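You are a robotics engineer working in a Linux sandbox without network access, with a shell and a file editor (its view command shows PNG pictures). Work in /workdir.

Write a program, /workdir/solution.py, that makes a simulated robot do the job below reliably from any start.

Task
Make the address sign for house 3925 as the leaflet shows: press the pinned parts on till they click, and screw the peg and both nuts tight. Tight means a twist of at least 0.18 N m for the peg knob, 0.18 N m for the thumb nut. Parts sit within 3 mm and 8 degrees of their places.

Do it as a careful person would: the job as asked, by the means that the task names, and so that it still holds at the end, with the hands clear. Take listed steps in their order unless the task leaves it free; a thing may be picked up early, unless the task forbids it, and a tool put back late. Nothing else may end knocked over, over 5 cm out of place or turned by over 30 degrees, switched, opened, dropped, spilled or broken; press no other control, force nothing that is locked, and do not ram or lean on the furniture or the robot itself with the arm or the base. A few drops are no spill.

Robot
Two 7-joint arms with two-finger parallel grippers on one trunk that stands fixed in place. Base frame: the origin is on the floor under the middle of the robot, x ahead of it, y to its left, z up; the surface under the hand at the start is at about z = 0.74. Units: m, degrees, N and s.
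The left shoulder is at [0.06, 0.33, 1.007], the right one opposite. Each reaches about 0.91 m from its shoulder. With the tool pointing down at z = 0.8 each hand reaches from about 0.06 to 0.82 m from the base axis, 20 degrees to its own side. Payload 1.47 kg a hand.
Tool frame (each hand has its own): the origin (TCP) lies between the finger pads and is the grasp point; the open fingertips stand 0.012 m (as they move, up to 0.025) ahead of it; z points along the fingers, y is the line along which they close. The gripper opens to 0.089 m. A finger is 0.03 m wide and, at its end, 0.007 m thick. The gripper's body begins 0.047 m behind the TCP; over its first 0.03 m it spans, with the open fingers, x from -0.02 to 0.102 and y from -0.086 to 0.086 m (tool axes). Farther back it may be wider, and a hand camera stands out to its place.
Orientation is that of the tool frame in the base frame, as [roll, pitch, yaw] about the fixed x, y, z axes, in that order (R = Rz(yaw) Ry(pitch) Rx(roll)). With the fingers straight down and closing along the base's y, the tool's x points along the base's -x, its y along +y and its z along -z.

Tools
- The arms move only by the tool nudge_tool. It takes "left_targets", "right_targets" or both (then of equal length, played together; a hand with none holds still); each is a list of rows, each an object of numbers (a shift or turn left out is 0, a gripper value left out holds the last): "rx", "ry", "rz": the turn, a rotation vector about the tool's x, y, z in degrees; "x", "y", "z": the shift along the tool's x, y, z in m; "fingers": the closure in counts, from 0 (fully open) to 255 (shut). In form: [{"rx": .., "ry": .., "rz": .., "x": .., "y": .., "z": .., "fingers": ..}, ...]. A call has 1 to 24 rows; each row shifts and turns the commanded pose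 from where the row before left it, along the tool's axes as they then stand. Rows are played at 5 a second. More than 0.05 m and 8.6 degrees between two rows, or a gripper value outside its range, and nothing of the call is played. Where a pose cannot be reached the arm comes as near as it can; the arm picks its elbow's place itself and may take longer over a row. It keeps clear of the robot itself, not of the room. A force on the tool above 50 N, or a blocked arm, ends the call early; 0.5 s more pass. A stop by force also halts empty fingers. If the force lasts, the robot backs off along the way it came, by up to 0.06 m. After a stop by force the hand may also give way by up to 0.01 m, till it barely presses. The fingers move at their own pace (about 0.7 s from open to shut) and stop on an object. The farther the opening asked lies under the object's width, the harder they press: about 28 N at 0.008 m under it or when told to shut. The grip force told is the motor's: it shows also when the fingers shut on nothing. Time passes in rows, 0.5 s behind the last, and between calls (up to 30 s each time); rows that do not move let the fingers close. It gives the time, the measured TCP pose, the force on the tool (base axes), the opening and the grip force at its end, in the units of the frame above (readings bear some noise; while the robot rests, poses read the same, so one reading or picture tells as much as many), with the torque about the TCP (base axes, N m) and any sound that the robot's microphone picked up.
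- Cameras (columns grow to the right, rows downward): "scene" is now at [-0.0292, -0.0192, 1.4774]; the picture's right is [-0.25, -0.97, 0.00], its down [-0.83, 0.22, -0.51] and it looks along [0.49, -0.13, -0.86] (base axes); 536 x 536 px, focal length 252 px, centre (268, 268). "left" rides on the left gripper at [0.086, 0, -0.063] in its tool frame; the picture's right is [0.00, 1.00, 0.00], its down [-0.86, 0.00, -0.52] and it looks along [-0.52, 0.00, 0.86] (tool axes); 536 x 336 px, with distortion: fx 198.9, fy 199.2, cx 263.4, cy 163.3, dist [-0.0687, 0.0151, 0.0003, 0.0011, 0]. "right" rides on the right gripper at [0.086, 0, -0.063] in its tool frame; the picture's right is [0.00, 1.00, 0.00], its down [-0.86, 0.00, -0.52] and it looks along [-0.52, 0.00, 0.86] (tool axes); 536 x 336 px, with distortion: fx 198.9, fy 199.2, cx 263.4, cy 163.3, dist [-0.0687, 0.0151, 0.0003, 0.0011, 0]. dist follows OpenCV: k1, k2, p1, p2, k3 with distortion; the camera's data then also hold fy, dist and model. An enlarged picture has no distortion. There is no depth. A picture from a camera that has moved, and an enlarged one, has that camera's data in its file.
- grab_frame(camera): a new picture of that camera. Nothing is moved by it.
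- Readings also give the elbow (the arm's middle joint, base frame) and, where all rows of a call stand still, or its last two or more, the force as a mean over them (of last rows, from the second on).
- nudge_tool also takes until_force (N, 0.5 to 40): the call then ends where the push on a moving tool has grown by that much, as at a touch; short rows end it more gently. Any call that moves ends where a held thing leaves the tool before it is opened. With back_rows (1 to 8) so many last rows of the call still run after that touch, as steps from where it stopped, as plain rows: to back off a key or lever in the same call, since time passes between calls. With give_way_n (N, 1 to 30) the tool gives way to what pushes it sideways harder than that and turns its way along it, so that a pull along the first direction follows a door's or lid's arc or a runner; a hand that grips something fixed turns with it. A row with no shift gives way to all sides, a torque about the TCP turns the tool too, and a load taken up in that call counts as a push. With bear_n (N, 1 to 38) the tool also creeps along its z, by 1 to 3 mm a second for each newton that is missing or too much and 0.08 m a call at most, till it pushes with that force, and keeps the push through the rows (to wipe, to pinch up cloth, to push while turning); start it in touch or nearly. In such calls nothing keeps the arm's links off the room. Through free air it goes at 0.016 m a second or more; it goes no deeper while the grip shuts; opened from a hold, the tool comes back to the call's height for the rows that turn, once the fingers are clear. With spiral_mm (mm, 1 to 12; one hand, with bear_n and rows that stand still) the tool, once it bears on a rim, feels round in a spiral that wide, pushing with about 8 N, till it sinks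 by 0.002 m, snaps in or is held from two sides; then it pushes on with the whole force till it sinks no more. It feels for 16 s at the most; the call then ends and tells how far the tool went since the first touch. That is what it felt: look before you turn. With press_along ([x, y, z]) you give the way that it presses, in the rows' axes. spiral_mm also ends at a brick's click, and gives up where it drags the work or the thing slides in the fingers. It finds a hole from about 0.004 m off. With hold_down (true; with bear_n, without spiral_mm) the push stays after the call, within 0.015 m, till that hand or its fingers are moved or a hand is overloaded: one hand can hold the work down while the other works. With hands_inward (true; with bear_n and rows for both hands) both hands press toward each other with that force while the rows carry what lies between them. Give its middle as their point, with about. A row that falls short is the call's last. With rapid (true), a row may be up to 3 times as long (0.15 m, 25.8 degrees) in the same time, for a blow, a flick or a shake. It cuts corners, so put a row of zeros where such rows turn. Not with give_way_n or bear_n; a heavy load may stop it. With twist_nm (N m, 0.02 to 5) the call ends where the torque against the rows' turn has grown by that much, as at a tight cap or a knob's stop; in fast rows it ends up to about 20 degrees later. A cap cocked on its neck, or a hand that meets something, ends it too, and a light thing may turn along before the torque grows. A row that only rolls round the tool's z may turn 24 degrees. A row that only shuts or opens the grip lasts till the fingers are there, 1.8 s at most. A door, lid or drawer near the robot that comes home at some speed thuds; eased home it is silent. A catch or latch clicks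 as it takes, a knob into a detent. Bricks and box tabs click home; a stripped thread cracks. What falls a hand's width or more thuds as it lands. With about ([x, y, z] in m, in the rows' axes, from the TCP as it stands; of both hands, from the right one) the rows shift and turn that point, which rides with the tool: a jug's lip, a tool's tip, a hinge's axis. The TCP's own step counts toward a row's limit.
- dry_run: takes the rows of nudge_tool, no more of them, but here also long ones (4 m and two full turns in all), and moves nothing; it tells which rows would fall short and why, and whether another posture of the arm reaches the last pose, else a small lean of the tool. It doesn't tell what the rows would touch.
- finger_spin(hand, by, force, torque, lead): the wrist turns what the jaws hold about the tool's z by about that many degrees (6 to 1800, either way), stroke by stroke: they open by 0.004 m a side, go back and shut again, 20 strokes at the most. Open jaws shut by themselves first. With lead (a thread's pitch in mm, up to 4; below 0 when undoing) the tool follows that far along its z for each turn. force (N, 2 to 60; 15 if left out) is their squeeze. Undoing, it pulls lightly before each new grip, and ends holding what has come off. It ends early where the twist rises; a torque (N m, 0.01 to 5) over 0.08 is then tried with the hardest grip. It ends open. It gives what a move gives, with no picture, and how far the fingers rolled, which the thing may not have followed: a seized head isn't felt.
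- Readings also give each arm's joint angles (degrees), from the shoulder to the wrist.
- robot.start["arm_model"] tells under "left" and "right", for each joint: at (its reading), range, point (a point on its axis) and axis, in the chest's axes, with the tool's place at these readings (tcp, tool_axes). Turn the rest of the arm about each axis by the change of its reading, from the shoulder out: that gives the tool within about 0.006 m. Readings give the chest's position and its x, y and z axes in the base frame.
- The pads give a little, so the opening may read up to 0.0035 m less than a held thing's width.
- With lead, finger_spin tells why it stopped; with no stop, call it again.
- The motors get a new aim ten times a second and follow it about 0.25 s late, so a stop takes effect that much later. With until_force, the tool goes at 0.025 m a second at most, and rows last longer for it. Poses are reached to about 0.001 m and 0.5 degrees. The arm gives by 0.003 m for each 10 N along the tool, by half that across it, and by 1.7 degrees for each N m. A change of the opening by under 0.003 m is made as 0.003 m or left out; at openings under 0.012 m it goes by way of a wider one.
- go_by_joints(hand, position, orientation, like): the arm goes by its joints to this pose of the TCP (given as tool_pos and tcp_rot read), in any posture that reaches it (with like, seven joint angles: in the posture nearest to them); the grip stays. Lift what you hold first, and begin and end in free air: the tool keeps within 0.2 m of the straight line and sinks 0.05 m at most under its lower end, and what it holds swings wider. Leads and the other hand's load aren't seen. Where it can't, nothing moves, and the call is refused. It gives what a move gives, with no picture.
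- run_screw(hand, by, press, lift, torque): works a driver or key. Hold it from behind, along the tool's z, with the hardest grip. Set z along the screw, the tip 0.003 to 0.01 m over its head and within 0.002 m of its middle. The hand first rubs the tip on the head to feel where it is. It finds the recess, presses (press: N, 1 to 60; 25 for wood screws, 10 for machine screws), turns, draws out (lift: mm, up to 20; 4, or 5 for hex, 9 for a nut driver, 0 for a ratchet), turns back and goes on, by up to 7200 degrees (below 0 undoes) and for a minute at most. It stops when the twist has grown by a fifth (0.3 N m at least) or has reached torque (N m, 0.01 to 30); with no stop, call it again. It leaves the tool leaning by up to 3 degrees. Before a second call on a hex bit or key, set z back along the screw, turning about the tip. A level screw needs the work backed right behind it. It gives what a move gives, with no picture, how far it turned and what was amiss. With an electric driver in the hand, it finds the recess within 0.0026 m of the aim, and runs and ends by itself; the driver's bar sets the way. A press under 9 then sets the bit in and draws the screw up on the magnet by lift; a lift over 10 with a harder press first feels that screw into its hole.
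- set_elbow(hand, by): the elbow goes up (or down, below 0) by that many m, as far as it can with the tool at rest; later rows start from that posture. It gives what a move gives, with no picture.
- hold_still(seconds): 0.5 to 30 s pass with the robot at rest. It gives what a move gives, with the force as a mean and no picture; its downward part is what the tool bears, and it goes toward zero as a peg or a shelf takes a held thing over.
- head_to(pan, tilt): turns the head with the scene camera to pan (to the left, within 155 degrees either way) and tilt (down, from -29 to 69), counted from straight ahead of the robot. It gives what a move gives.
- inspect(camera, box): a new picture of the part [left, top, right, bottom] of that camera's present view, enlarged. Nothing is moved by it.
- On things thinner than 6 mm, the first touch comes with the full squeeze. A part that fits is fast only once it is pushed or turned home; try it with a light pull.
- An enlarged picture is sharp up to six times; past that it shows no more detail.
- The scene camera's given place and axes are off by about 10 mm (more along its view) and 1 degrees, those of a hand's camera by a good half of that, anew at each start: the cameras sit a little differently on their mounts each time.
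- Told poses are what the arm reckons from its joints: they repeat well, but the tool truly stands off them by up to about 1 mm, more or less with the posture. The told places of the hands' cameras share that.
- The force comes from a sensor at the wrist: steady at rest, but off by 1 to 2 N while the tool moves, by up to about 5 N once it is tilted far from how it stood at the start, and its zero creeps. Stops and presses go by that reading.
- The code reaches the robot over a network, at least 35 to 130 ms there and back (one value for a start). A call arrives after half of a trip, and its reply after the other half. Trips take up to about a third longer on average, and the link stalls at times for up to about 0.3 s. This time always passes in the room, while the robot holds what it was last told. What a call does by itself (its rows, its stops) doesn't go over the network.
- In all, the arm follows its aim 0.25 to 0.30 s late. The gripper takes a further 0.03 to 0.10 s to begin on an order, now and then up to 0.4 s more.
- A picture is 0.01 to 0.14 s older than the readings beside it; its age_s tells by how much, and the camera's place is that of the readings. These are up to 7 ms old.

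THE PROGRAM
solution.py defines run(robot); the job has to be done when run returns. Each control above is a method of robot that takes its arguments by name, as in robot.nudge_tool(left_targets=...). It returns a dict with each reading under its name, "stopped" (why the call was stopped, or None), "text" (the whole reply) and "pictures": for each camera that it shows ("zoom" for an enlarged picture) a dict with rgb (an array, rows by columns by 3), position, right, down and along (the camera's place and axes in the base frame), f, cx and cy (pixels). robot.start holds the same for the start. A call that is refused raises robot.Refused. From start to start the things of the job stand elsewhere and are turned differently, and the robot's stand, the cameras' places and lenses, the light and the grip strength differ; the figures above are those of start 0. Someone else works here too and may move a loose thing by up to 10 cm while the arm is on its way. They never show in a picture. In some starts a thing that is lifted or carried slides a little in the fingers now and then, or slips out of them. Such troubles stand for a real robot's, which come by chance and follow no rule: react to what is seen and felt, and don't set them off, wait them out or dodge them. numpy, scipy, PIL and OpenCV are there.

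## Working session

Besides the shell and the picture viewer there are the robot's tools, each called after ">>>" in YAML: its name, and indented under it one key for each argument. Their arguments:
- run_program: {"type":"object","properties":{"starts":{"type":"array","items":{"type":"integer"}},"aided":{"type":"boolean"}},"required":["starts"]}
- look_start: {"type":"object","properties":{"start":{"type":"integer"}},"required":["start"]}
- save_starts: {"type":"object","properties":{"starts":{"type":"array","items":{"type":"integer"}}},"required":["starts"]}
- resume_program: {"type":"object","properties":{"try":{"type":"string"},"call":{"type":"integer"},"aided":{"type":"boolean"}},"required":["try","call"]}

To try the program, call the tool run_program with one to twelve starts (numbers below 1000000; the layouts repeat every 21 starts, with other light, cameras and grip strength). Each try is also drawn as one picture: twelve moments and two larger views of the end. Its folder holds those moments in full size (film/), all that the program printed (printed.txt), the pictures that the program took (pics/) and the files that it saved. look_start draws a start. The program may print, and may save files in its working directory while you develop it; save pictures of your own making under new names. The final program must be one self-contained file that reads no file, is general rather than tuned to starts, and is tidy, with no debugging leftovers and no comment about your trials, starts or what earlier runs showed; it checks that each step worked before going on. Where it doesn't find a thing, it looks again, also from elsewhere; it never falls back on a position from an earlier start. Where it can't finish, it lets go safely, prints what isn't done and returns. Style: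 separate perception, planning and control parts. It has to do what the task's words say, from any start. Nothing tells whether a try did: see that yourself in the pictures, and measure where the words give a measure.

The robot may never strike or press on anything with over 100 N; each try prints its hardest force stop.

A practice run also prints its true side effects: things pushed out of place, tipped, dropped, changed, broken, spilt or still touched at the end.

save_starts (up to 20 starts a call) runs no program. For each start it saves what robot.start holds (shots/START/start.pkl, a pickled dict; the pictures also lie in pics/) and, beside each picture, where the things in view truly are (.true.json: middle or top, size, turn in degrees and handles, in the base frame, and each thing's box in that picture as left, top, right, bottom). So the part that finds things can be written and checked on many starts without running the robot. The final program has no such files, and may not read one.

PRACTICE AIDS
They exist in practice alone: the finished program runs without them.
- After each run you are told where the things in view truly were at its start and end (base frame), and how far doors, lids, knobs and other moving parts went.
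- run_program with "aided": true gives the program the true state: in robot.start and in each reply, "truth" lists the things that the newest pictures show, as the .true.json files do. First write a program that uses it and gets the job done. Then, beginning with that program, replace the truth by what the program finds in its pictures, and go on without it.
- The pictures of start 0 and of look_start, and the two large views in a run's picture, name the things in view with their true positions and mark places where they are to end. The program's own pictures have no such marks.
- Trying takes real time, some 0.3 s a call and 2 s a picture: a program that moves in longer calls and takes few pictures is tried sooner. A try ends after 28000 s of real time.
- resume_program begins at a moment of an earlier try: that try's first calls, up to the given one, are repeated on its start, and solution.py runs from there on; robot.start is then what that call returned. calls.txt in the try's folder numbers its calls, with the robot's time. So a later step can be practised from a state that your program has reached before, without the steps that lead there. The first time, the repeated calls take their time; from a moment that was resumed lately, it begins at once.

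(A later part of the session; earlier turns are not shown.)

```bash
cd /workdir; cat src/20_view.py src/22_calib.py src/24_find.py src/26_locate.py
```

```text
# ======================================================================================
# Perception
# ======================================================================================

# Each colour as (red and blue against the mat's grey, range of its depth, tolerance).
COLOURS = {'blue': ((-1.0, 0.2), (0.62, 1.3), 0.12), 'sky': ((-0.46, 0.13), (0.55, 1.25), 0.08),
           'pink': ((0.48, 0.1), (0.7, 1.3), 0.1), 'orange': ((0.55, -0.64), (0.75, 1.25), 0.09),
           'yellow': ((0.23, -1.03), (0.7, 1.3), 0.09), 'brass': ((0.22, -0.72), (0.8, 1.3), 0.1),
           'brown': ((0.22, -0.19), (0.8, 1.3), 0.05)}


class View:
    """An undistorted picture, with the camera's pose as it was told and as it truly is.

    `blinds` are boxes that stand in front of the camera, as (frame, low corner, high corner),
    and `grey` holds the hues in which this camera shows the mat.
    """

    def __init__(self, picture, correction=np.eye(4), blinds=(), grey=np.zeros(3)):
        self.rgb = np.asarray(picture['rgb'])[..., :3]
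        axes = np.array([picture['right'], picture['down'], picture['along']], float).T
        self.told = pose(picture['position'], Rotation.from_matrix(axes).as_matrix())
        self.camera = self.told @ correction
        self.focal = float(picture['f'])
        self.centre = np.array([picture['cx'], picture['cy']], float) - 0.5
        self.size = np.array(self.rgb.shape[1::-1])
        self.blinds, self.grey = blinds, grey
        self.tones = cv2.GaussianBlur(self.rgb.astype(np.float32) + 12, (0, 0), 0.8)
        slope = cv2.Sobel(np.log(self.tones), cv2.CV_32F, 1, 0, scale=1 / 8)
        self.grain = max(float(np.median(np.linalg.norm(slope, axis=2))), 0.002)
        self.cache = {}

    @property
    def eye(self):
        return self.camera[:3, 3]

    def project(self, points):
        local = (points - self.eye) @ self.camera[:3, :3]
        return self.centre + self.focal * local[..., :2] / np.maximum(local[..., 2:], 1e-3)

    def onto(self, pixels, height):
        """Where the pixels' rays meet the level plane at that height."""
        flat = (np.asarray(pixels, float) - self.centre) / self.focal
        rays = np.concatenate([flat, np.ones_like(flat[..., :1])], -1) @ self.camera[:3, :3].T
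        return self.eye + rays * (height - self.eye[2]) / np.minimum(rays[..., 2:], -0.05)

    def scale(self, point):
        """Pixels per metre at the point."""
        return self.focal / max((point - self.eye) @ self.camera[:3, 2], 0.02)

    def sees(self, points):
        pixels = self.project(points)
        seen = np.all((pixels > 3) & (pixels < self.size - 4), -1)
        for frame, low, high in self.blinds:
            eye, ends = apply(inverse(frame), self.eye), apply(inverse(frame), points)
            with np.errstate(divide='ignore', invalid='ignore'):
                bounds = np.array([(low - eye) / (ends - eye), (high - eye) / (ends - eye)])
            enter, leave = bounds.min(0).max(-1), bounds.max(0).min(-1)
            seen &= ~((enter < leave) & (enter < 1) & (leave > 0))
        return seen

    def edge_field(self, blur):
        """How clearly an edge runs at each pixel, and which way, as a vector of twice its angle."""
        blur = 2 ** (np.round(2 * np.log2(max(blur, 0.7))) / 2)
        if blur not in self.cache:
            doubled = edge_vectors(self.tones, 5 * self.grain + 0.02)
            self.cache[blur] = cv2.GaussianBlur(doubled, (0, 0), blur) * np.hypot(1, blur / 1.3)
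        return self.cache[blur]

    def likeness(self, colour):
        """How well each pixel fits the colour, from 0 to 1. Shade may fade a colour."""
        if colour not in self.cache:
            red, blue, light = np.moveaxis(hues(cv2.GaussianBlur(self.tones, (0, 0), 0.8)) - self.grey, -1, 0)
            if colour == 'black':
                tinge = np.hypot(red - 0.04, blue + 0.03) / np.interp(light, [-0.6, -0.1], [0.09, 0.03])
                fit = np.exp(-0.5 * tinge ** 2) * np.interp(light, [-0.5, -0.05, 0.25], [1, 0.6, 0])
            elif colour == 'white':
                fit = np.interp(np.hypot(red, blue), [0.15, 0.3], [1, 0]) * np.interp(light, [0, 0.4], [0, 1])
            else:
                hue, (faded, full), width = COLOURS[colour]
                depth = np.clip((red * hue[0] + blue * hue[1]) / np.dot(hue, hue), faded, full)
                fit = np.exp(-0.5 * ((red - depth * hue[0]) ** 2 + (blue - depth * hue[1]) ** 2) / width ** 2)
            self.cache[colour] = fit.astype(np.float32)
        return self.cache[colour]


def hues(tones):
    """Red over green, blue over green and lightness, as logarithms."""
    red, green, blue = np.moveaxis(np.log(tones), -1, 0)
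    return np.stack([red - green, blue - green, (red + green + blue) / 3], -1)


def edge_vectors(tones, faint):
    """Per pixel, twice the angle of the slope as a vector that nears length 1 on clear edges."""
    gx, gy = (cv2.Sobel(tones, cv2.CV_32F, *order, scale=1 / 8) / tones for order in ((1, 0), (0, 1)))
    xx, yy, xy = np.sum(gx * gx, 2), np.sum(gy * gy, 2), np.sum(gx * gy, 2)
    return np.dstack([xx - yy, 2 * xy]) / (xx + yy + faint ** 2)[..., None]


def sample(image, pixels):
    """The image's values at pixel positions of any leading shape (rows, columns, 2)."""
    return cv2.remap(image, pixels.astype(np.float32), None, cv2.INTER_LINEAR, borderMode=cv2.BORDER_REPLICATE)


def unhidden(points, view, others):
    seen = view.sees(points)
    for shape, frame in others:
        back = inverse(frame)
        seen[seen] = ~shape.hides(apply(back, points[seen]), apply(back, view.eye))
    return seen


def visible_edges(shape, frame, view, others=()):
    """Indices of the shape's edge samples that show in the view as a crease or an outline."""
    eye = apply(inverse(frame), view.eye)
    rays = unit(eye - shape.edges)
    facing_a, facing_b = np.sum(rays * shape.normals_a, 1), np.sum(rays * shape.normals_b, 1)
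    index = np.flatnonzero((facing_a * facing_b < 0) | (shape.sharp & (np.maximum(facing_a, facing_b) > 0)))
    index = index[unhidden(apply(frame, shape.edges[index]), view, others)]
    outward = np.where((facing_a > facing_b)[index, None], shape.normals_a[index], shape.normals_b[index])
    lifted = shape.edges[index] + shape.cell * (1.5 * outward + rays[index])
    return index[~shape.hides(lifted, eye)]


@dataclass
class Matches:
    """Edge samples of a shape, their normals in the picture and their offsets to the edges seen."""
    points: np.ndarray
    normals: np.ndarray
    offsets: np.ndarray
    weights: np.ndarray

    def slopes(self, view, pivot):
        """The change of each sample's pixel position along its normal per step about the pivot."""
        local = (self.points - view.eye) @ view.camera[:3, :3]
        inward = np.c_[self.normals, -np.sum(self.normals * local[:, :2], 1) / local[:, 2]]
        pull = (inward * view.focal / local[:, 2:]) @ view.camera[:3, :3].T
        return np.c_[pull, np.cross(self.points - pivot, pull)]


def edge_lines(shape, frame, view, index):
    """Edge samples in the base frame and in the picture, with their directions and normals there."""
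    points = apply(frame, shape.edges[index])
    pixels = view.project(points)
    ways = unit(view.project(points + 0.1 * MM * shape.ways[index] @ frame[:3, :3].T) - pixels)
    return points, pixels, ways, ways[:, ::-1] * [-1, 1]


def match_edges(shape, frame, view, reach, index):
    """Searches up to `reach` metres to both sides of each sample for an edge in the picture."""
    points, pixels, ways, normals = edge_lines(shape, frame, view, index)
    if not len(points):
        return Matches(points, normals, np.zeros(0), np.zeros(0))
    reach = max(reach * view.scale(points.mean(0)), 1.5)
    offsets = np.arange(-np.ceil(reach) - 1.5, np.ceil(reach) + 1.6, 0.5)
    line = pixels[:, None] + offsets[:, None] * normals[:, None]
    profile = sum(sample(view.tones, line + side * ways[:, None]) for side in (-1.2, 0, 1.2)) / 3
    steps = profile[:, 2:] - profile[:, :-2]
    strength = np.linalg.norm(steps, axis=2)
    contrast = np.linalg.norm(steps / profile[:, 1:-1], axis=2)[:, 1:-1]
    before, peak, after = strength[:, :-2], strength[:, 1:-1], strength[:, 2:]
    offsets = offsets[2:-2]
    clear = contrast ** 2 / (contrast ** 2 + (3 * view.grain + 0.01) ** 2)
    merit = (peak > before) * (peak >= after) * clear * np.exp(-0.5 * (offsets / (0.7 * reach)) ** 2)
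    rows, best = np.arange(len(points)), merit.argmax(1)
    before, peak, after = before[rows, best], peak[rows, best], after[rows, best]
    found = offsets[best] + 0.25 * np.clip((after - before) / np.maximum(2 * peak - before - after, 1e-9), -1, 1)
    weights = (merit[rows, best] > 0) * clear[rows, best] / (1 + (found / (0.4 * reach)) ** 2) ** 2
    return Matches(points, normals, found, weights)


def refine(shape, frame, views, slack, others=(), reaches=(2.0, 1.2, 0.7, 0.45), anchor=None):
    """Fits the shape's edges to the views; `slack` tells how far it may stray from the anchor."""
    anchor = frame if anchor is None else anchor
    for reach in reaches:
        visible = [visible_edges(shape, frame, view, others) for view in views]
        for _ in range(3):
            normal = np.diag(1 / slack ** 2)
            target = normal @ difference(anchor, frame)
            for view, index in zip(views, visible):
                matches = match_edges(shape, frame, view, reach * MM, index)
                slopes = matches.slopes(view, frame[:3, 3])
                weighted = slopes.T * matches.weights / 4
                normal, target = normal + weighted @ slopes, target + weighted @ matches.offsets
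            frame = moved(frame, np.linalg.solve(normal, target))
    return frame


def edge_share(shape, frame, views, others=()):
    """The share of the edges due in the views that are found there, and the number due."""
    weights = np.concatenate([
        match_edges(shape, frame, view, 1.2 * MM, visible_edges(shape, frame, view, others)).weights
        for view in views])
    return weights.sum() / max(len(weights), 40), len(weights)


def match_rim(plank, frame, view, reach):
    """Searches across the outline of the plank's top for the place where its white ends."""
    on_top = np.abs(plank.edges[:, 2] - PLANK_TOP) < 0.1 * MM
    index = np.flatnonzero(on_top & (np.abs(plank.edges[:, :2] / plank.high[:2]).max(1) > 0.99))
    index = index[view.sees(apply(frame, plank.edges[index]))]
    points, pixels, _, normals = edge_lines(plank, frame, view, index)
    if not len(points):
        return Matches(points, normals, np.zeros(0), np.zeros(0))
    reach = reach * view.scale(points.mean(0))
    offsets = np.arange(-np.ceil(reach) - 3, np.ceil(reach) + 4)
    white = sample(view.tones, pixels[:, None] + offsets[:, None] * normals[:, None])[..., 2]
    fall = white[:, :-4] - white[:, 4:]
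    found = offsets[2:-2][fall.argmax(1)]
    clear = np.clip(4 * fall.max(1) / white.max(1), 0, 1)
    return Matches(points, normals, found, clear / (1 + (found / (0.4 * reach)) ** 2) ** 2)


def calibrate(plank, frame, views, height_slack):
    """Fits the plank's pose and a hand camera's place on its mount to that camera's views."""
    slack = np.r_[spread(0.03, height_slack, 0.1, 3), spread(0.005, 0.01, 0.5, 0.5)]
    anchor, correction = frame, inverse(views[0].told) @ views[0].camera
    for reach in (30, 18, 10, 6, 3, 1.5, 1.0, 0.7, 0.5):
        visible = [visible_edges(plank, frame, view) if reach < 2 else None for view in views]
        for _ in range(3):
            normal = np.diag(1 / slack ** 2)
            target = normal @ np.r_[difference(anchor, frame), difference(np.eye(4), correction)]
            for view, index in zip(views, visible):
                matches = (match_rim(plank, frame, view, reach * MM) if index is None
                           else match_edges(plank, frame, view, reach * MM, index))
                slopes = np.c_[matches.slopes(view, frame[:3, 3]),
                               -matches.slopes(view, view.eye) @ np.kron(np.eye(2), view.told[:3, :3])]
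                weighted = slopes.T * matches.weights / (16 + 4 * reach ** 2)
                normal, target = normal + weighted @ slopes, target + weighted @ matches.offsets
            step = np.linalg.solve(normal, target)
            frame, correction = moved(frame, step[:6]), moved(correction, step[6:])
            for view in views:
                view.camera = view.told @ correction
    return frame, correction


def mat_grey(views, plank):
    """The hues in which the views show the mat."""
    spots = np.stack(np.meshgrid(np.arange(-0.24, -0.09, 0.01), np.arange(-0.4, 0.4, 0.01), [0]), -1)
    spots = apply(plank, spots.reshape(-1, 3))
    tones = [sample(view.tones, view.project(spots)[None])[0][view.sees(spots)] for view in views]
    return np.median(hues(np.concatenate(tones)), 0)


def stencil(shape, face, heading, cell):
    """The shape from above as a filter for charts: the edges of its face, and its colour."""
    half = int((np.linalg.norm(shape.skin[:, :2], axis=1).max() + 7 * MM) / cell)
    size = 2 * half + 1
    frame = turn('z', heading)
    on_face = shape.sharp & (np.abs(shape.edges[:, 2] - face) < 1.3 * MM) & (np.abs(shape.ways[:, 2]) < 0.5)
    x, y, _ = apply(frame, shape.ways[on_face]).T
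    columns, rows = np.rint(apply(frame, shape.edges[on_face])[:, :2] / cell + half).astype(int).T
    edges = np.zeros((size, size, 2))
    np.add.at(edges, (rows, columns), np.c_[y * y - x * x, -2 * x * y] / len(x))
    steps = np.arange(-half, half + 1) * cell
    spots = apply(inverse(frame), np.stack(np.meshgrid(steps, steps, [face - 2 * MM, 5 * MM]), -1))
    inside = (shape.matter(spots) == 1).any(2).astype(np.uint8)
    halo = cv2.dilate(inside, np.ones((3, 3)), iterations=max(round(6 * MM / cell), 1)) - inside
    return np.dstack([edges, inside / inside.sum() - halo / halo.sum()]).astype(np.float32)


def chart(views, colour, spots):
    """The views' edges and their likeness to the colour on a level grid, at half its fineness."""
    total, count = 0, 0
    for view in views:
        pixels = view.project(spots)
        seen = view.sees(spots[::2, ::2]).astype(np.float32)[..., None]
        edges = edge_vectors(sample(view.tones, pixels), 4 * view.grain + 0.02)
        layers = np.dstack([1.6 * cv2.GaussianBlur(edges, (0, 0), 1.2), sample(view.likeness(colour), pixels)])
        total, count = total + layers[::2, ::2] * seen, count + seen
    return total / np.maximum(count, 1)


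def sweep(shape, colour, face, headings, views, area, height, cell=2 * MM):
    """Yields level poses at that height within the area (low, high), the likeliest first."""
    xs, ys = (np.arange(low - shape.radius, high + shape.radius, cell / 2) for low, high in zip(*area))
    layers = chart(views, colour, np.stack(np.meshgrid(xs, ys, [height + face]), -1)[:, :, 0])
    scores = []
    for heading in headings:
        pattern = stencil(shape, face, heading, cell)
        padded = cv2.copyMakeBorder(layers, *[len(pattern) // 2] * 4, cv2.BORDER_CONSTANT)
        scores.append(cv2.matchTemplate(padded, pattern, cv2.TM_CCORR))
    scores, xs, ys = np.array(scores), xs[::2], ys[::2]
    while scores.max() > 0.1:
        k, row, column = np.unravel_index(scores.argmax(), scores.shape)
        yield level((xs[column], ys[row], height), headings[k])
        alike = np.abs((headings - headings[k] + 180) % 360 - 180) < 100
        near = np.hypot(xs - xs[column], ys[:, None] - ys[row]) < 0.6 * shape.radius
        scores[np.ix_(alike, near.any(1), near.any(0))] = 0


def visible_skin(shape, frame, view, others, count=160):
    """Some points of the shape's own colour that the view shows, and the area of each in it."""
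    eye = apply(inverse(frame), view.eye)
    facing = np.sum(unit(eye - shape.skin) * shape.skin_normals, 1)
    index = np.flatnonzero((facing > 0) & shape.skin_coloured)
    share = min(count / len(index), 1)
    index = np.random.default_rng(0).choice(index, int(share * len(index)), replace=False)
    index = index[~shape.hides(shape.skin[index] + 2 * shape.cell * shape.skin_normals[index], eye)]
    index = index[unhidden(apply(frame, shape.skin[index]), view, others)]
    return shape.skin[index], facing[index] / share / np.sum(shape.skin_normals[:, 2] > 0)


def agreement(part, frame, steps, views, others, blur):
    """How well the part explains the views after each of the steps, taken about its middle."""
    shape, total = part.shape, np.zeros(len(steps))
    turns = Rotation.from_rotvec(steps[:, 3:]).as_matrix() @ frame[:3, :3]
    middles = apply(frame, shape.middle) + steps[:, :3]

    def pixels(view, points):
        return view.project((points - shape.middle) @ turns.transpose(0, 2, 1) + middles[:, None])

    for view in views:
        index = visible_edges(shape, frame, view, others)
        skin, areas = visible_skin(shape, frame, view, others)
        if len(index) < 20 or not len(skin):
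            continue
        index = index[::len(index) // 120 + 1]
        ends = pixels(view, shape.edges[index])
        x, y = np.moveaxis(unit(pixels(view, shape.edges[index] + 0.1 * MM * shape.ways[index]) - ends), -1, 0)
        field = sample(view.edge_field(blur * view.scale(middles[0])), ends)
        total += np.mean(field[..., 0] * (y * y - x * x) - field[..., 1] * 2 * x * y, 1)
        total += 0.4 * (sample(view.likeness(part.colour), pixels(view, skin)) - 0.4) @ areas
    return total


def stepped(shape, frame, step):
    return moved(frame @ shift(*shape.middle), step) @ shift(*-shape.middle)


def home_in(part, frame, views, slack, others=()):
    """Searches round the pose, with ever narrower samples, for the pose that fits the views best."""
    generator = np.random.default_rng(0)
    covariance = np.diag(slack ** 2)
    for blur in (2.0, 1.5, 1.2, 1.0, 0.7, 0.5):
        steps = generator.multivariate_normal(np.zeros(6), covariance, 160)
        best = steps[np.argsort(agreement(part, frame, steps, views, others, blur * MM))[-14:]]
        frame = stepped(part.shape, frame, best.mean(0))
        covariance = 0.25 * covariance + 0.6 * best.T @ best / len(best)
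    return refine(part.shape, frame, views, slack, others, reaches=(1.2, 0.7, 0.45))


def confidence(part, frame, views, others=()):
    """How surely the views show the part in that pose, from 0 to 1."""
    likeness, area = 0, 0
    for view in views:
        skin, areas = visible_skin(part.shape, frame, view, others)
        if len(skin):
            likeness += sample(view.likeness(part.colour), view.project(apply(frame, skin))[None])[0] @ areas
            area += areas.sum()
    return edge_share(part.shape, frame, views, others)[0] * min(0.3 + 1.5 * likeness / max(area, 0.2), 1)


SURE = 0.6
LIKELY = 0.42


@dataclass
class Sighting:
    frame: np.ndarray
    confidence: float


def surest(sightings):
    return max(sightings, key=lambda sighting: sighting.confidence, default=Sighting(None, 0.0))


def showing(views, shape, frame):
    return [view for view in views if view.sees(apply(frame, shape.middle[None]))[0]]


def sight(part, guess, views, slack, others=()):
    """The part's best fit near the guess."""
    views = showing(views, part.shape, guess)
    if not views:
        return Sighting(guess, 0.0)
    frame = home_in(part, guess, views, slack, others)
    return Sighting(frame, confidence(part, frame, views, others))


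def attitudes(part):
    """Turns that together come near to every way in which the part may lie."""
    spins = np.arange(0, 360 / part.symmetry, 20)
    if part.shape.radius < 0.04:
        leans = [(0, 0), (180, 0)] + [(lean, way) for lean in range(22, 160, 22) for way in range(0, 360, 30)]
        return [turn('z', way) @ turn('x', lean) @ turn('z', spin) for (lean, way), spin in product(leans, spins)]
    sides = [turn('x', lean) for lean in (0, -15, 15, -90, 90, 180)] + [turn('y', lean) for lean in (-12, 12)]
    return [turn('z', heading) @ side for heading, side in product(range(0, 360, 20), sides)]


def sight_tumbled(part, middle, views, ground, others=()):
    """The part's best fit with its middle near that point, however it may be turned."""
    shape = part.shape
    views = [view for view in views if view.sees(middle[None])[0]]
    reach = 0.3 * shape.radius + 3 * MM
    steps = np.array([(x, y, z, 0, 0, 0) for x, y in product(np.linspace(-reach, reach, 7), repeat=2)
                      for z in (0, 6 * MM, 13 * MM)])
    lowest = ground(middle + steps[:, :3]).min()
    guesses = []
    for attitude in attitudes(part):
        height = lowest - apply(attitude, shape.skin - shape.middle)[:, 2].min()
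        frame = shift(*middle[:2], height) @ attitude @ shift(*-shape.middle)
        scores = agreement(part, frame, steps, views, others, reach / 4)
        guesses.append((scores.max(), stepped(shape, frame, steps[scores.argmax()])))
    guesses.sort(key=lambda guess: -guess[0])
    return surest(sight(part, frame, views, spread(reach / 5, 3 * MM, 8, 8), others) for _, frame in guesses[:8])


def search(part, views, area, ground, others, tumbled):
    """The part's best fit within the area, clear of the other parts."""
    def is_free(frame):
        points = apply(frame, part.shape.skin[::5] - 2 * MM * part.shape.skin_normals[::5])
        return all(np.mean(shape.matter(apply(inverse(other), points)) > 0) < 0.1 for shape, other in others)

    height = np.median(ground(np.linspace(np.r_[area[0], 0], np.r_[area[1], 0], 9)))
    headings = np.arange(0, 360 / part.symmetry, 6)
    guesses = islice(sweep(part.shape, part.colour, part.face * MM, headings, views, area, height), 14)
    sightings = []
    for guess in islice(filter(is_free, guesses), 3 if tumbled else 6):
        middle = apply(guess, part.shape.middle)
        if tumbled:
            sighting = sight_tumbled(part, middle, views, ground, others)
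        else:
            guess[2, 3] = ground(middle)
            sighting = sight(part, guess, views, spread(3 * MM, 3 * MM, 3, 4), others)
        if sighting.confidence > 0 and is_free(sighting.frame):
            sightings.append(sighting)
        if surest(sightings).confidence > SURE + 0.1:
            break
    return surest(sightings)
```

```bash
cd /workdir; cat src/40_kin.py src/45_plan.py src/60_arm.py; cat dev/x_mech.py dev/x_aid.py
```

```text
# ======================================================================================
# Planning
# ======================================================================================

DOWN = pose(axes=np.diag([-1.0, 1.0, -1.0]))
CAMERA_MOUNT = pose((0.0862, 0.0, -0.0632),
                    np.array([[0, 1, 0], [-0.856, 0, -0.517], [-0.517, 0, 0.856]]).T)
FULLY_OPEN = 0.0888
ROLL_LIMIT = 163.0


def pointing_down(position, heading, lean=0.0):
    """A tool pose. At heading 0 the camera is on the robot's side; a lean lifts its gaze."""
    return level(position, heading) @ turn('y', -lean) @ DOWN


def fingertips(gap):
    """How far the fingertips stand ahead of the tool's origin at that opening."""
    return np.interp(gap, [0, 0.013, 0.028, 0.041, 0.056, 0.070, FULLY_OPEN],
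                     [0.0245, 0.0253, 0.0253, 0.0243, 0.0220, 0.0188, 0.0123])


def hand_boxes(gap):
    """The hand as boxes (low corner, high corner) in the tool frame; the fingers come first."""
    half, tip = gap / 2 / MM, fingertips(gap) / MM
    finger = [((-15, half, tip - 46), (15, half + 7.3, tip)),
              ((-8.5, half, tip - 46), (8.5, half + 14.5, tip - 8.3)),
              ((-15, half - 2, tip - 58), (15, half + 24, tip - 42)),
              ((-15, half - 6, tip - 68), (15, half + 35, tip - 54)),
              ((-15, 0, -75), (15, max(half + 44, 50), tip - 63))]
    boxes = [box for (x0, y0, z0), (x1, y1, z1) in finger
             for box in (((x0, y0, z0), (x1, y1, z1)), ((x0, -y1, z0), (x1, -y0, z1)))]
    boxes += [((-33, -50, -200), (33, 50, -45)), ((-58, -20, -200), (0, 20, -74)),
              ((68, -16, -98), (108, 16, -58)), ((0, -6, -125), (80, 6, -78))]
    return np.array(boxes) * MM


class Chain:
    """The kinematics of one arm."""

    def __init__(self, start, side):
        model = start['arm_model'][side]
        chest = pose(start['chest position'], np.array(start['chest axes']).T)
        self.reference = np.array(model['at'])
        self.limits = np.array(model['range'])
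        self.pivots = apply(chest, model['point'])
        self.axes = unit(np.array(model['axis']) @ chest[:3, :3].T)
        self.tool = chest @ pose(model['tcp'], np.array(model['tool_axes']).T)

    def forward(self, joints):
        """The tool's pose, and each joint's pivot and axis."""
        turns = Rotation.from_rotvec(self.axes * (joints - self.reference)[:, None], degrees=True).as_matrix()
        frame, pivots, axes = np.eye(4), [], []
        for rotation, pivot, axis in zip(turns, self.pivots, self.axes):
            pivots.append(apply(frame, pivot))
            axes.append(frame[:3, :3] @ axis)
            frame = frame @ pose(pivot - rotation @ pivot, rotation)
        return frame @ self.tool, np.array(pivots), np.array(axes)

    def solve(self, target, roll_limit=ROLL_LIMIT):
        """Joint angles that reach the target with the elbow up and not stretched, or None."""
        offset = target[:3, 3] - self.pivots[0]
        joints = np.array([np.degrees(np.arctan2(offset[1], offset[0])) * self.axes[0, 2], 15, 0, 100, 0, 70, 0])
        low, high = self.limits.T + [[4], [-4]]
        low[3], low[6], high[6] = 28, -720, 720
        joints[6] = self.axes[6] @ self.tool[:3, 2] * np.degrees(
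            difference(target, self.forward(joints)[0])[3:] @ self.forward(joints)[0][:3, 2])
        freedom = np.array([1, 1, 0.1, 1, 1, 1, 1])
        for _ in range(25):
            tool, pivots, axes = self.forward(joints)
            error = difference(target, tool) * [1, 1, 1, 0.3, 0.3, 0.3]
            if np.linalg.norm(error) < 5e-4:
                joints[6] = (joints[6] + 180) % 360 - 180
                return joints if abs(joints[6]) <= roll_limit else None
            slopes = np.r_[np.cross(axes, tool[:3, 3] - pivots).T, 0.3 * axes.T] * freedom
            step = freedom * (slopes.T @ np.linalg.solve(slopes @ slopes.T + 1e-4 * np.eye(6), error))
            joints = np.clip(joints + np.degrees(step) * min(1, 0.5 / np.abs(step).max()), low, high)
        return None


class Bench:
    """What is known of the table: the plank, the mat under it, and where each part lies."""

    def __init__(self, plank_shape, plank):
        self.plank_shape, self.plank = plank_shape, plank
        self.poses = {}
        self.fitted = []

    @property
    def mat_height(self):
        return self.plank[2, 3]

    def ground(self, points):
        """The height of the table, the mat or the plank under each point."""
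        local = apply(inverse(self.plank), points)[..., :2]
        on_mat = np.all((local > MAT_LOW) & (local < MAT_HIGH), -1)
        on_plank = np.all(np.abs(local) < self.plank_shape.high[:2], -1)
        return self.mat_height - MAT_THICKNESS * ~on_mat + PLANK_TOP * on_plank

    def others(self, part):
        return [(other.shape, frame) for other, frame in self.poses.items() if other is not part]

    def floor_points(self, middle):
        steps = np.arange(-0.09, 0.09, 2.5 * MM)
        points = np.stack(np.meshgrid(steps, steps, [0.0]), -1).reshape(-1, 3) + middle
        points[:, 2] = self.ground(points)
        return points

    def obstacles(self, part):
        """Points on the other parts, on the pins, and on the leaflet's side of the work."""
        skin = self.plank_shape.skin
        fence = np.stack(np.meshgrid([0.17], np.arange(-0.3, 0.3, 0.01), np.arange(0, 0.3, 0.01)), -1)
        fixed = np.r_[skin[skin[:, 2] > PLANK_TOP + MM], fence.reshape(-1, 3)]
        return np.concatenate([apply(self.plank, fixed),
                               *(apply(frame, shape.skin) for shape, frame in self.others(part))])


def clearance(tool, gap, points, sweep=0.0):
    """The hand's least distance to the points as it comes in along its axis over `sweep` metres."""
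    local = apply(inverse(tool), points)
    boxes = hand_boxes(gap) - [[0, 0, sweep], [0, 0, 0]]
    near = np.all((local > boxes[:, 0].min(0) - 0.02) & (local < boxes[:, 1].max(0) + 0.02), 1)
    outside = np.maximum(boxes[:, None, 0] - local[near], local[near] - boxes[:, None, 1])
    return np.linalg.norm(np.maximum(outside, 0), axis=2).min(initial=0.02)


@dataclass
class Grip:
    """The tool's pose in the part's frame. Only a straight grip will do for fitting the part."""
    tool: np.ndarray
    width: float
    cost: float
    straight: bool


def grips_for(part):
    grips = []
    for x, y, z, heading, width in part.pinches:
        for flip, pitch, rise in product((0, 180), (0, -20, 20, -35, 35, -50, 50), (0, 2, 4)):
            tips = level(np.array([x, y, z + rise]) * MM, heading + flip) @ turn('y', pitch) @ DOWN
            cost = abs(x) / 20 + width / 30 + abs(pitch) / 15 + rise
            grips.append(Grip(tips @ shift(z=-fingertips(width * MM)), width * MM, cost, pitch == 0))
    return sorted(grips, key=lambda grip: grip.cost)


@dataclass
class Stance:
    """An arm at a part with its jaws open by `gap`."""
    side: str
    grip: Grip
    part_pose: np.ndarray
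    gap: float
    cost: float

    @property
    def tool(self):
        return self.part_pose @ self.grip.tool


class Planner:
    """Chooses the arm, the grip and the way for each part."""

    def __init__(self, bench, chains):
        self.bench, self.chains = bench, chains

    def reach_cost(self, side, tool):
        """None out of reach; else a cost that grows toward the ends of the arm's range."""
        joints = self.chains[side].solve(tool)
        if joints is None or self.chains[side].solve(tool @ shift(z=-0.06)) is None:
            return None
        return max(abs(joints[6]) - 110, 0) / 25 + max(60 - joints[3], 0) / 15

    def stances(self, part, frame, grips, margins, sides):
        """The ways in which the open hand fits round the part in that pose."""
        things = self.bench.obstacles(part)
        things = things[np.linalg.norm(things - frame[:3, 3], axis=1) < 0.3]
        floor = self.bench.floor_points(frame[:3, 3])
        for grip in grips:
            tool = frame @ grip.tool
            if -tool[2, 2] < np.cos(np.radians(52)) or clearance(tool, grip.width, floor) < 1.2 * MM:
                continue
            rooms = [min(clearance(tool, grip.width + margin, things, 0.1), margin / 2) for margin in margins]
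            best = int(np.argmax(rooms))
            if rooms[best] < 0.8 * MM:
                continue
            for side in sides:
                strain = self.reach_cost(side, tool)
                if strain is not None:
                    cost = strain + 6 * MM / rooms[best] + 6 * (1 + tool[2, 2])
                    yield Stance(side, grip, frame, grip.width + margins[best], cost)

    def direct(self, part, frame, goal):
        """The best pair of stances that takes the part from its pose straight to its seat."""
        grips = [grip for grip in grips_for(part) if grip.straight]
        picks = sorted(self.stances(part, frame, grips, PICK_MARGINS, self.chains),
                       key=lambda pick: pick.cost + pick.grip.cost)
        pairs = []
        for pick in picks[:4 if part.symmetry > 2 else None]:
            for twin in part.twins(goal):
                pairs += [(pick, put) for put in self.stances(part, twin, [pick.grip], PUT_MARGINS, [pick.side])]
        return min(pairs, key=pair_cost, default=None)


PICK_MARGINS = (0.016, 0.011, 0.007, 0.004)
PUT_MARGINS = (0.010, 0.006, 0.004)


def pair_cost(pair):
    pick, put = pair
    return pick.grip.cost + pick.cost + put.cost + apart(pick.tool, put.tool)[1] / 200


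# ======================================================================================
# Control
# ======================================================================================

class Setback(Exception):
    """A step did not work out; it may be tried again."""


def frame_box(picture, camera, points, margin):
    """The box round the points in a camera's plain picture."""
    local = apply(inverse(camera), points)
    flat = local[:, :2] / np.maximum(local[:, 2:], 0.02)
    k1, k2 = picture.get('dist', (0, 0))[:2]
    r2 = np.minimum(np.sum(flat ** 2, 1, keepdims=True), 2.5)
    pixels = picture['f'] * flat * (1 + k1 * r2 + k2 * r2 ** 2) + [picture['cx'], picture['cy']]
    size = np.array(picture['rgb'].shape[1::-1])
    half = np.clip(np.max((np.ptp(pixels, axis=0) / 2 + margin) / size), 1 / 12, 1 / 2) * size
    middle = np.clip((pixels.min(0) + pixels.max(0)) / 2, half, size - half)
    return [int(value) for value in np.r_[middle - half, middle + half]]


class Arm:
    """One arm with its gripper and camera."""

    def __init__(self, robot, side):
        self.robot, self.side = robot, side
        self.chain = Chain(robot.start, side)
        self.lens = robot.start['pictures'][side]
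        self.correction = np.eye(4)
        self.aim = None
        self.read(robot.start)

    def read(self, reply):
        def reading(name):
            return np.array(reply[f'{self.side}_{name}'], float)

        self.tool = pose(reading('tool_pos'), Rotation.from_euler('xyz', reading('tcp_rot'), degrees=True).as_matrix())
        self.joints, self.force = reading('joint angles'), reading('contact_force')
        self.gap, self.squeeze = float(reading('finger_gap')), float(reading('grip_force'))
        if self.aim is None or reply['stopped']:
            self.aim = self.tool
        return reply

    def rest(self, seconds=0.5):
        return self.read(self.robot.hold_still(seconds=seconds))

    def play(self, poses, **options):
        """Moves through closely spaced poses; the reply tells whether it was stopped."""
        for first in range(0, len(poses), 24):
            rows = []
            for target in poses[first:first + 24]:
                step = inverse(self.aim) @ target
                values = np.r_[step[:3, 3], Rotation.from_matrix(step[:3, :3]).as_rotvec(degrees=True)]
                rows.append(dict(zip(('x', 'y', 'z', 'rx', 'ry', 'rz'), values.tolist())))
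                self.aim = target
            reply = self.read(self.robot.nudge_tool(**{f'{self.side}_targets': rows}, **options))
            if reply['stopped']:
                break
        return reply

    def glide(self, *waypoints, stride=0.03, **options):
        """Moves along straight lines, by `stride` metres per row at most."""
        poses, start = [], self.aim
        for target in waypoints:
            distance, angle = apart(target, start)
            count = int(max(distance / stride, angle / 8.3)) + 1
            poses += [moved(start, difference(target, start) * (k + 1) / count) for k in range(count)]
            start = target
        return self.play(poses, **options)

    def swing(self, target):
        """Goes by the joints, in free air, into the elbow-up posture for the target."""
        joints = self.chain.solve(target, 172)
        if joints is None:
            raise Setback('a pose is out of reach')
        angles = Rotation.from_matrix(target[:3, :3]).as_euler('xyz', degrees=True)
        try:
            reply = self.robot.go_by_joints(hand=self.side, position=target[:3, 3].tolist(),
                                            orientation=angles.tolist(), like=joints.tolist())
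        except self.robot.Refused as refusal:
            raise Setback(f'no way to a pose: {refusal}') from refusal
        self.aim = target
        if self.read(reply)['stopped']:
            raise Setback(f"the arm was stopped: {reply['stopped']}")

    def set_gap(self, gap):
        closure = int(np.clip(round(255 * (1 - gap / (FULLY_OPEN + 0.0007))), 0, 255))
        return self.read(self.robot.nudge_tool(**{f'{self.side}_targets': [{'fingers': closure}]}))

    def look(self, points, margin=6):
        """An enlarged view of the points."""
        box = frame_box(self.lens, self.tool @ CAMERA_MOUNT @ self.correction, points, margin)
        picture = self.robot.inspect(camera=self.side, box=box)['pictures']['zoom']
        blinds = [(self.tool, low - MM, high + MM) for low, high in hand_boxes(self.gap)[:10]]
        return View(picture, self.correction, blinds)


def run(robot):
    parts=sign_parts(); P=plank_shape(); LOG=[]
    A={s:Arm(robot,s) for s in('left','right')}
    park={'left':pointing_down((0.25,0.62,1.05),180),'right':pointing_down((0.25,-0.62,1.05),180)}
    for s in A: A[s].swing(park[s])
    robot.head_to(pan=0,tilt=55); rr=robot.grab_frame(camera='scene'); print(len(robot.start['truth']),[t['name'] for t in rr['truth']]); things=list({(t['name'],tuple(t['centre'])):t for t in robot.start['truth']+rr['truth']}.values())
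    b=[t for t in things if t['name'] in('project board','address plank')][0]; px,py=np.array(b['centre'][:2])+np.array([.085,.005])*(b['name']=='project board')
    T0=level((px,py,.755),0); planks={}
    for s,sg in(('left',1),('right',-1)):
        a=A[s]; views=[]
        def shot(box):
            a.rest(); views.append(View(robot.inspect(camera=s,box=box)['pictures']['zoom'],blinds=[(a.tool,l-MM,h+MM) for l,h in hand_boxes(a.gap)[:10]]))
        a.swing(pointing_down((px-0.17,py+sg*.12,1.08),180,-17)); shot([93,0,433,212])
        X=np.array([px,py+sg*0.22,0.767])
        for h,lean in((180,-15),(90,0),(270,0),(180-sg*45,-25)):
            T=pointing_down((0,0,0),h,lean); c=T@CAMERA_MOUNT; T[:3,3]=X-0.22*c[:3,2]-c[:3,3]
            try: a.swing(T); shot([133,62,393,223])
            except Setback as e: print(e)
        T,C=calibrate(P,T0,views,0.004); print(s,'plank',fmt(T))
        a.swing(pointing_down(apply(T,(-.045,sg*.12,.19)),180)); a.set_gap(0)
        for k in range(2):
            a.glide(pointing_down(apply(T,(-.045,sg*.12,.012+.0245+.007)),180)); a.rest(); f0=a.force
            r=a.glide(pointing_down(apply(T,(-.045,sg*.12,.012+.0245-.006)),180),stride=(.001,.003)[k],until_force=2.5)
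            print('touch',fmt(a.tool),(a.force-f0).round(1),extra(r)); a.rest(); print('   rest',fmt(a.tool),(a.force-f0).round(1),'-> plank z %.1f'%((a.tool[2,3]-.0245-.012)*1000))
        a.glide(pointing_down(apply(T,(-.045,sg*.12,.19)),180))
        a.correction=C; planks[s]=T; a.swing(park[s])
    B=Bench(P,planks['right']); B.poses=truth_poses(things,parts); pl=Planner(B,{s:A[s].chain for s in A}); last=None
    def high(T,z): T=T.copy(); T[2,3]=max(T[2,3],z); return T
    for p in parts:
        pair=pl.direct(p,B.poses[p],p.place_on(B.plank))
        if pair is None: print(p.name,'NO PLAN'); continue
        pick,put=pair; a=A[pick.side]; s=pick.side; B.plank=planks[s]
        if last is not None and last is not a: last.swing(park[last.side])
        last=a; print('==',p.name,s)
        a.swing(high(pick.tool,.95)); a.set_gap(pick.gap); a.glide(pick.tool@shift(z=-.06)); a.rest()
        v=a.look(corners(p.shape,B.poses[p])); F=refine(p.shape,B.poses[p],[v],spread(.004,.0005,.3,4),B.others(p),reaches=(4,2.5,1.2,.7,.45)); LOG.append((p.name,'pre',v,F))
        print(' pre',fmt(B.poses[p]),'->',fmt(F),'%.2f'%edge_share(p.shape,F,[v],B.others(p))[0])
        G=F@pick.grip.tool; a.glide(G@shift(z=-.02)); r=a.glide(G,until_force=6); print(' down',r['stopped'],(difference(a.tool,G)*1000).round(1))
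        a.set_gap(max(pick.grip.width-.010,0)); print(' gap %.1f sq %.1f'%(a.gap*1000,a.squeeze),a.force)
        held=inverse(a.tool)@F
        hover=put.part_pose@shift(z=p.depth*MM+.008)@inverse(held)
        zc=max(hover[2,3],G[2,3]+(.105 if 'slat' in p.name or 'daisy' in p.name else .06))
        a.glide(high(a.aim,zc),stride=.02)
        ja,jb=a.joints[6],a.chain.solve(hover,175)[6]; ax=a.chain.forward(a.joints)[2][6][2]
        tw=heading_of(hover@inverse(a.aim)); tw=min((tw,tw+360,tw-360),key=lambda t:abs(t-ax*(jb-ja)))
        S=a.aim; E=high(hover,zc)
        a.glide(*[pose(S[:3,3]+(E[:3,3]-S[:3,3])*t,turn('z',tw*t)[:3,:3]@S[:3,:3]) for t in(1/3,2/3)],E,hover); a.rest()
        v=a.look(np.r_[corners(p.shape,a.tool@held),corners(p.shape,put.part_pose)],margin=14)
        H=refine(p.shape,a.tool@held,[v],spread(.002,.001,2,4)); LOG.append((p.name,'held',v,H))
        oth=B.others(p)+[(p.shape,H)]
        if 'slat' in p.name: fr=parts[0]; base=refine(fr.shape,B.poses[fr],[v],spread(.001,.0005,.2,.3),B.others(fr)[:0]+[(p.shape,H)],reaches=(1.5,1,.6)); pk=base@inverse(fr.place_on(np.eye(4)))
        else: pk=refine(P,B.plank,[v],spread(.001,.0005,.05,.1),oth,reaches=(1.5,1,.6))
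        seat=pk@inverse(B.plank)@put.part_pose
        print(' held change',fmt(inverse(a.tool@held)@H),'%.2f'%edge_share(p.shape,H,[v])[0],' seat change',fmt(inverse(put.part_pose)@seat))
        held=inverse(a.tool)@H; goal=seat@inverse(held)
        def st(tag,r=None): print('  ',tag,fmt(inverse(seat)@a.tool@held),(a.force-f0).round(1),'gap %.1f'%(a.gap*1000),extra(r) if r else '')
        f0=a.force
        a.glide(shift(z=p.depth*MM+.003)@goal,stride=.004); a.rest(); st('above')
        r=a.glide(shift(z=-.002)@goal,stride=.002,until_force=4); st('touch',r)
        def bear(n,rows=6): return a.read(robot.nudge_tool(**{f'{s}_targets':[{}]*rows},bear_n=n))
        if p.threaded:
            for k in range(4):
                r=a.read(robot.finger_spin(hand=s,by=1800,force=15,torque=.25,lead=1.0)); a.aim=a.tool; st('spin',r)
                if 'twist' in r['text'] or 'torque' in extra(r): break
        else:
            for n in ((10,20,30,38) if p.pushes else (5,)):
                r=bear(n); st('bear %d'%n,r); a.aim=a.tool
                if 'click' in r['text']: break
        a.set_gap(put.gap); a.glide(a.aim@shift(z=-.05)); a.rest()
        v=a.look(corners(p.shape,seat),margin=14); F=refine(p.shape,seat,[v],spread(.0005,.004,2,2),B.others(p),reaches=(3,2,1.2,.7,.45)); LOG.append((p.name,'after',v,F))
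        print(' after',fmt(inverse(seat)@F),'%.2f'%edge_share(p.shape,F,[v],B.others(p))[0],'t',r['time'])
        B.poses[p]=seat; a.glide(high(a.aim,.95))
    last.swing(park[last.side])
    pickle.dump([(n,t,v.rgb,v.camera,v.told,v.focal,v.centre,v.blinds,F) for n,t,v,F in LOG],open('log.pkl','wb'))
import pickle, time
NAMES={'planter frame':['planter frame'],'planter slat':['lower slat','upper slat'],'wooden daisy':['pink daisy','orange daisy','yellow daisy'],'lantern ornament':['lantern'],'thumb nut':['near thumb nut','far thumb nut']}
def truth_poses(things,parts):
    by={p.name:p for p in parts}; out={}; used={}
    for t in sorted(things,key=lambda t:-t['centre'][1]):
        names=NAMES.get(t['name'],[t['name']]); k=used.get(t['name'],0)
        if names[0] not in by or k>=len(names): continue
        used[t['name']]=k+1; p=by[names[k]]
        F=level((*t['centre'][:2],t['foot_top_z'][0]),t['yaw']+90); F=F@shift(-p.shape.middle[0],-p.shape.middle[1],0); out[p]=F
    return out
def fmt(T): return '(%.1f %.1f %.1f) h%.1f t%.1f'%(*T[:3,3]*1000,heading_of(T),tilt_of(T))
def corners(shape,F): return apply(F,np.array(list(product(*zip(shape.low,shape.high)))))
def extra(r):
    keep=[l for l in r['text'].split('\n') if not any(l.startswith(k) for k in('time','left_','right_','chest','head','truth'))]
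    return ' | '.join(keep)[:400]
```

```bash
cd /workdir; cat dev/common.py dev/show.py dev/t13.py dev/x_collect.py dev/build.sh dev/seelog.py dev/mont.py; ls runs/010_start1 runs/010_start1/pics | head -60; ls shots shots/0
```

```text
import sys,glob,pickle,time,json
import numpy as np, cv2
from PIL import Image
np.set_printoptions(precision=4,suppress=True,linewidth=170)
for f in sorted(glob.glob('/workdir/src/[0-8]*.py')): exec(compile(open(f).read(),f,'exec'),globals())
def draw(view,items,gain=1.0,sc=2,others=()):
    im=cv2.resize(np.clip(view.rgb*float(gain),0,255).astype(np.uint8),None,fx=sc,fy=sc,interpolation=cv2.INTER_CUBIC)
    for shape,T in items:
        idx=visible_edges(shape,T,view,others); m=match_edges(shape,T,view,1.2*MM,idx)
        for p,w in zip(view.project(m.points),m.weights):
            cv2.circle(im,tuple(np.round(((p+.5)*sc-.5)*16).astype(int).tolist()),16,(0,255,0) if w>0.4 else (255,0,0),-1,cv2.LINE_AA,4)
    return im
def tile(ims,cols,out='/workdir/dev/m.png'):
    h=max(i.shape[0] for i in ims);w=max(i.shape[1] for i in ims)
    W=np.zeros((h*((len(ims)+cols-1)//cols),w*cols,3),np.uint8)
    for k,i in enumerate(ims): W[(k//cols)*h:(k//cols)*h+i.shape[0],(k%cols)*w:(k%cols)*w+i.shape[1]]=i
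    Image.fromarray(W).save(out)
def fmt(T): return '(%.4f %.4f %.4f) h%.1f t%.1f'%(*T[:3,3],heading_of(T),tilt_of(T))
CAL0={'L':np.array([3.7106,-3.5792,5.2648,-3.3152,-6.4756,8.0379])/1000,'R':np.array([-0.54,1.5435,0.9227,-7.7368,2.0413,-6.0455])/1000}
def V0(n,s,r='005'): return View(pickle.load(open(f'/workdir/runs/{r}_start0/{n}.pkl','rb')),moved(np.eye(4),CAL0[s]))
from common import *
def load(s):
    return pickle.load(open(glob.glob(f'/workdir/runs/0[01][0-9]_start{s}/data.pkl')[0],'rb'))
if __name__=='__main__':
    tag=sys.argv[1]; cols=int(sys.argv[2]); sc=float(sys.argv[3])
    ims=[]
    for s in sys.argv[4:]:
        d=load(s)
        for cam,t,p,tool,gap in d['views']:
            if t.startswith(tag): ims.append(cv2.resize(np.asarray(p['rgb'])[...,:3],None,fx=sc,fy=sc,interpolation=cv2.INTER_AREA))
    tile(ims,cols); print(len(ims))
STARTS=(0,1,2,3,4,5,6,7,8,11,13,18)
def mkviews(d):
    out=[]
    for cam,t,p,tool,gap in d['views']:
        v=View(p,blinds=[] if tool is None else [(tool,l-MM,h+MM) for l,h in hand_boxes(gap)[:10]]); v.cam=cam; v.tag=t; out.append(v)
    return out
def calibrated(s):
    d=load(s); V=mkviews(d); T,C=pickle.load(open('/workdir/dev/cal.pkl','rb'))[s]
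    for v in V:
        if v.cam in C: v.camera=v.told@C[v.cam]
    for c in C:
        g=mat_grey([v for v in V if v.cam==c and v.tag=='survey'],T)
        for v in V:
            if v.cam==c: v.grey=g
    return d,V,T
NAMES={'planter frame':['planter frame'],'planter slat':['lower slat','upper slat'],'wooden daisy':['pink daisy','orange daisy','yellow daisy'],'lantern ornament':['lantern'],'thumb nut':['near thumb nut','far thumb nut']}
def truth_poses(things,parts):
    by={p.name:p for p in parts}; out={}; used={}
    for t in sorted(things,key=lambda t:-t['centre'][1]):
        names=NAMES.get(t['name'],[t['name']]); k=used.get(t['name'],0)
        if names[0] not in by or k>=len(names): continue
        used[t['name']]=k+1; p=by[names[k]]
        F=level((*t['centre'][:2],t['foot_top_z'][0]),t['yaw']+90); F=F@shift(-p.shape.middle[0],-p.shape.middle[1],0); out[p]=F; p.tilt=t['tilt']
    return out
from show import *
parts=sign_parts(); P=plank_shape()
def err(p,F,TP):
    best=None
    for q,G in TP.items():
        if q.shape is p.shape and q.colour==p.colour:
            t=[t for t in d['truth'].values() if np.hypot(*(np.array(t['centre'][:2])-apply(G,q.shape.middle)[:2]))<1e-4][0]
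            e=(apply(F,p.shape.middle)-t['centre'])*1000; a=min(abs(heading_of(inverse(G)@W)) for W in p.twins(F)) if p.symmetry<20 else 0
            if best is None or np.linalg.norm(e)<np.linalg.norm(best[0]): best=(e.round(1),round(a,1),round(tilt_of(F),1),t['tilt'])
    return best
if __name__=='__main__':
  for s in map(int,sys.argv[1:]):
    d,V,T=calibrated(s); sv=[v for v in V if v.tag=='survey']; TP=truth_poses(d['truth'].values(),parts); B=Bench(P,T)
    area=(T[:2,3]+[-.29,-.58],T[:2,3]+[.13,.5]); out=[]; t0=time.time()
    for p in parts:
        r=search(p,sv,area,B.ground,B.others(p),False); tag=''
        if r.confidence<SURE:
            r2=search(p,sv,area,B.ground,B.others(p),True); tag='T(%.2f)'%r.confidence; r=surest([r,r2])
        if r.frame is None: print(s,p.name,'NONE'); continue
        B.poses[p]=r.frame; e=err(p,r.frame,TP); bad=np.linalg.norm(e[0])>3 or e[1]>5 or abs(e[2]-e[3])>6
        out.append('%.2f'%r.confidence)
        if bad or tag: print('  ',s,p.name,tag,'%.2f'%r.confidence,e,'BAD'*int(bad))
    print(s,' '.join(out),'%.0fs'%(time.time()-t0),flush=True)
import pickle
def run(robot):
    data={'truth':{}, 'views':[]}
    def tr(r):
        for t in r.get('truth') or []: data['truth'][(t['name'],tuple(t['centre']))]=t
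    tr(robot.start)
    b=[t for t in robot.start['truth'] if t['name'] in('project board','address plank')][0]
    px,py=b['centre'][:2]
    if b['name']=='project board': px+=0.085; py+=0.005
    data['plank']=(px,py)
    A={s:Arm(robot,s) for s in('left','right')}
    park={'left':pointing_down((0.25,0.62,1.05),180),'right':pointing_down((0.25,-0.62,1.05),180)}
    for s in A: A[s].swing(park[s])
    r=robot.head_to(pan=0,tilt=55)
    r=robot.grab_frame(camera='scene'); tr(r); p=r['pictures']['scene']; data['views'].append(('scene','wide',p,None,None))
    cam=View(p).camera
    for dy in (-0.27,0.23):
        box=frame_box(p,cam,np.array([[px+x,py+dy+y,0.755] for x in(-.3,.12) for y in(-.33,.33)]),0)
        r=robot.inspect(camera='scene',box=box); tr(r); data['views'].append(('scene','zoom',r['pictures']['zoom'],None,None))
    for s,sg in(('left',1),('right',-1)):
        a=A[s]
        def shot(tag,box):
            a.rest(); r=robot.inspect(camera=s,box=box); tr(r); data['views'].append((s,tag,r['pictures']['zoom'],a.tool,a.gap))
        for dy in ((0.33,0.08) if sg>0 else (-0.42,-0.17)):
            try: a.swing(pointing_down((px-0.085-0.085,py+dy,1.08),180,-17)); shot('survey',[93,0,433,212])
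            except Setback as e: print('survey',s,dy,e)
        X=np.array([px,py+sg*0.22,0.767])
        for h,lean in((180,-15),(90,0),(270,0),(0,5),(180-sg*45,-25)):
            T=pointing_down((0,0,0),h,lean); c=T@CAMERA_MOUNT; T[:3,3]=X-0.22*c[:3,2]-c[:3,3]
            try: a.swing(T); shot('cal',[133,62,393,223])
            except Setback as e: pass
        for t in list(data['truth'].values()):
            if 'foot_top_z' in t and t['name'] not in('project board','address plank') and 'shirt' not in t['name'] and 'towel' not in t['name'] and (t['foot_top_z'][0]<0.754 or t['name']=='planter frame') and (t['centre'][1]>0)==(sg>0):
                X=np.array(t['centre'])
                for h in (180,90,270):
                    T=pointing_down(X+[0,0,0.12 if t['name']!='planter frame' else 0.14],h)
                    w=0.1 if t['name']=='planter frame' else 0.04
                    try:
                        a.swing(T); shot('close:'+t['name'],frame_box(a.lens,T@CAMERA_MOUNT,X+np.array([[w,w,0],[-w,-w,0],[w,-w,0],[-w,w,0]]),4))
                    except Setback as e: print('close',s,h,e)
        a.swing(park[s])
    pickle.dump(data,open('data.pkl','wb'))
#!/bin/bash
# usage: build.sh [extra dev file]
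cd /workdir; cat src/[0-8]*.py > solution.py
if [ -n "$1" ]; then cat "$@" >> solution.py; else cat src/9*.py >> solution.py; fi
python3 -m py_compile solution.py && wc -l solution.py
from common import *
parts={p.name:p for p in sign_parts()}
def loadlog(run):
    out=[]
    for n,t,rgb,cam,told,f,c,bl,F in pickle.load(open(glob.glob(f'/workdir/runs/{run}*/log.pkl')[0],'rb')):
        v=View(dict(rgb=rgb,right=told[:3,0],down=told[:3,1],along=told[:3,2],position=told[:3,3],f=f,cx=c[0]+.5,cy=c[1]+.5),inverse(told)@cam,bl); out.append((n,t,v,F))
    return out
if __name__=='__main__':
    L=loadlog(sys.argv[1])
    tile([draw(v,[(parts[n].shape,F)],1.2,0.9) for n,t,v,F in L if t==sys.argv[2]],4)
import sys
from PIL import Image, ImageDraw
def mont(files,cols=3,out='/workdir/dev/m.png',rot=0,scale=1):
    ims=[Image.open(f).convert('RGB') for f in files]
    ims=[i.resize((int(i.width*scale),int(i.height*scale)),Image.LANCZOS) for i in ims] if scale!=1 else ims
    w=max(i.width for i in ims);h=max(i.height for i in ims)
    W=Image.new('RGB',(w*cols,h*((len(ims)+cols-1)//cols)))
    for k,im in enumerate(ims):
        im=im.rotate(rot); ImageDraw.Draw(im).text((3,3),files[k].split('/')[-1],fill=(255,0,0)); W.paste(im,((k%cols)*w,(k//cols)*h))
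    W.save(out)
if __name__=='__main__': mont(sys.argv[2:],int(sys.argv[1]))
runs/010_start1:
calls.txt
data.pkl
film
film.png
pics
printed.txt
solution.py

runs/010_start1/pics:
000_left.json
000_left.png
000_right.json
000_right.png
000_scene.json
000_scene.png
005_scene.json
005_scene.png
006_zoom.json
006_zoom.png
007_zoom.json
007_zoom.png
010_zoom.json
010_zoom.png
014_zoom.json
014_zoom.png
017_zoom.json
017_zoom.png
021_zoom.json
021_zoom.png
025_zoom.json
025_zoom.png
029_zoom.json
029_zoom.png
032_zoom.json
032_zoom.png
037_zoom.json
037_zoom.png
041_zoom.json
041_zoom.png
044_zoom.json
044_zoom.png
048_zoom.json
048_zoom.png
052_zoom.json
052_zoom.png
055_zoom.json
055_zoom.png
059_zoom.json
059_zoom.png
062_zoom.json
062_zoom.png
066_zoom.json
066_zoom.png
069_zoom.json
069_zoom.png
073_zoom.json
073_zoom.png
077_zoom.json
077_zoom.png
shots:
0
1
10
11
12
13
14
15
16
17
18
19
2
3
4
5
6
7
8
9

shots/0:
pics
start.pkl
```

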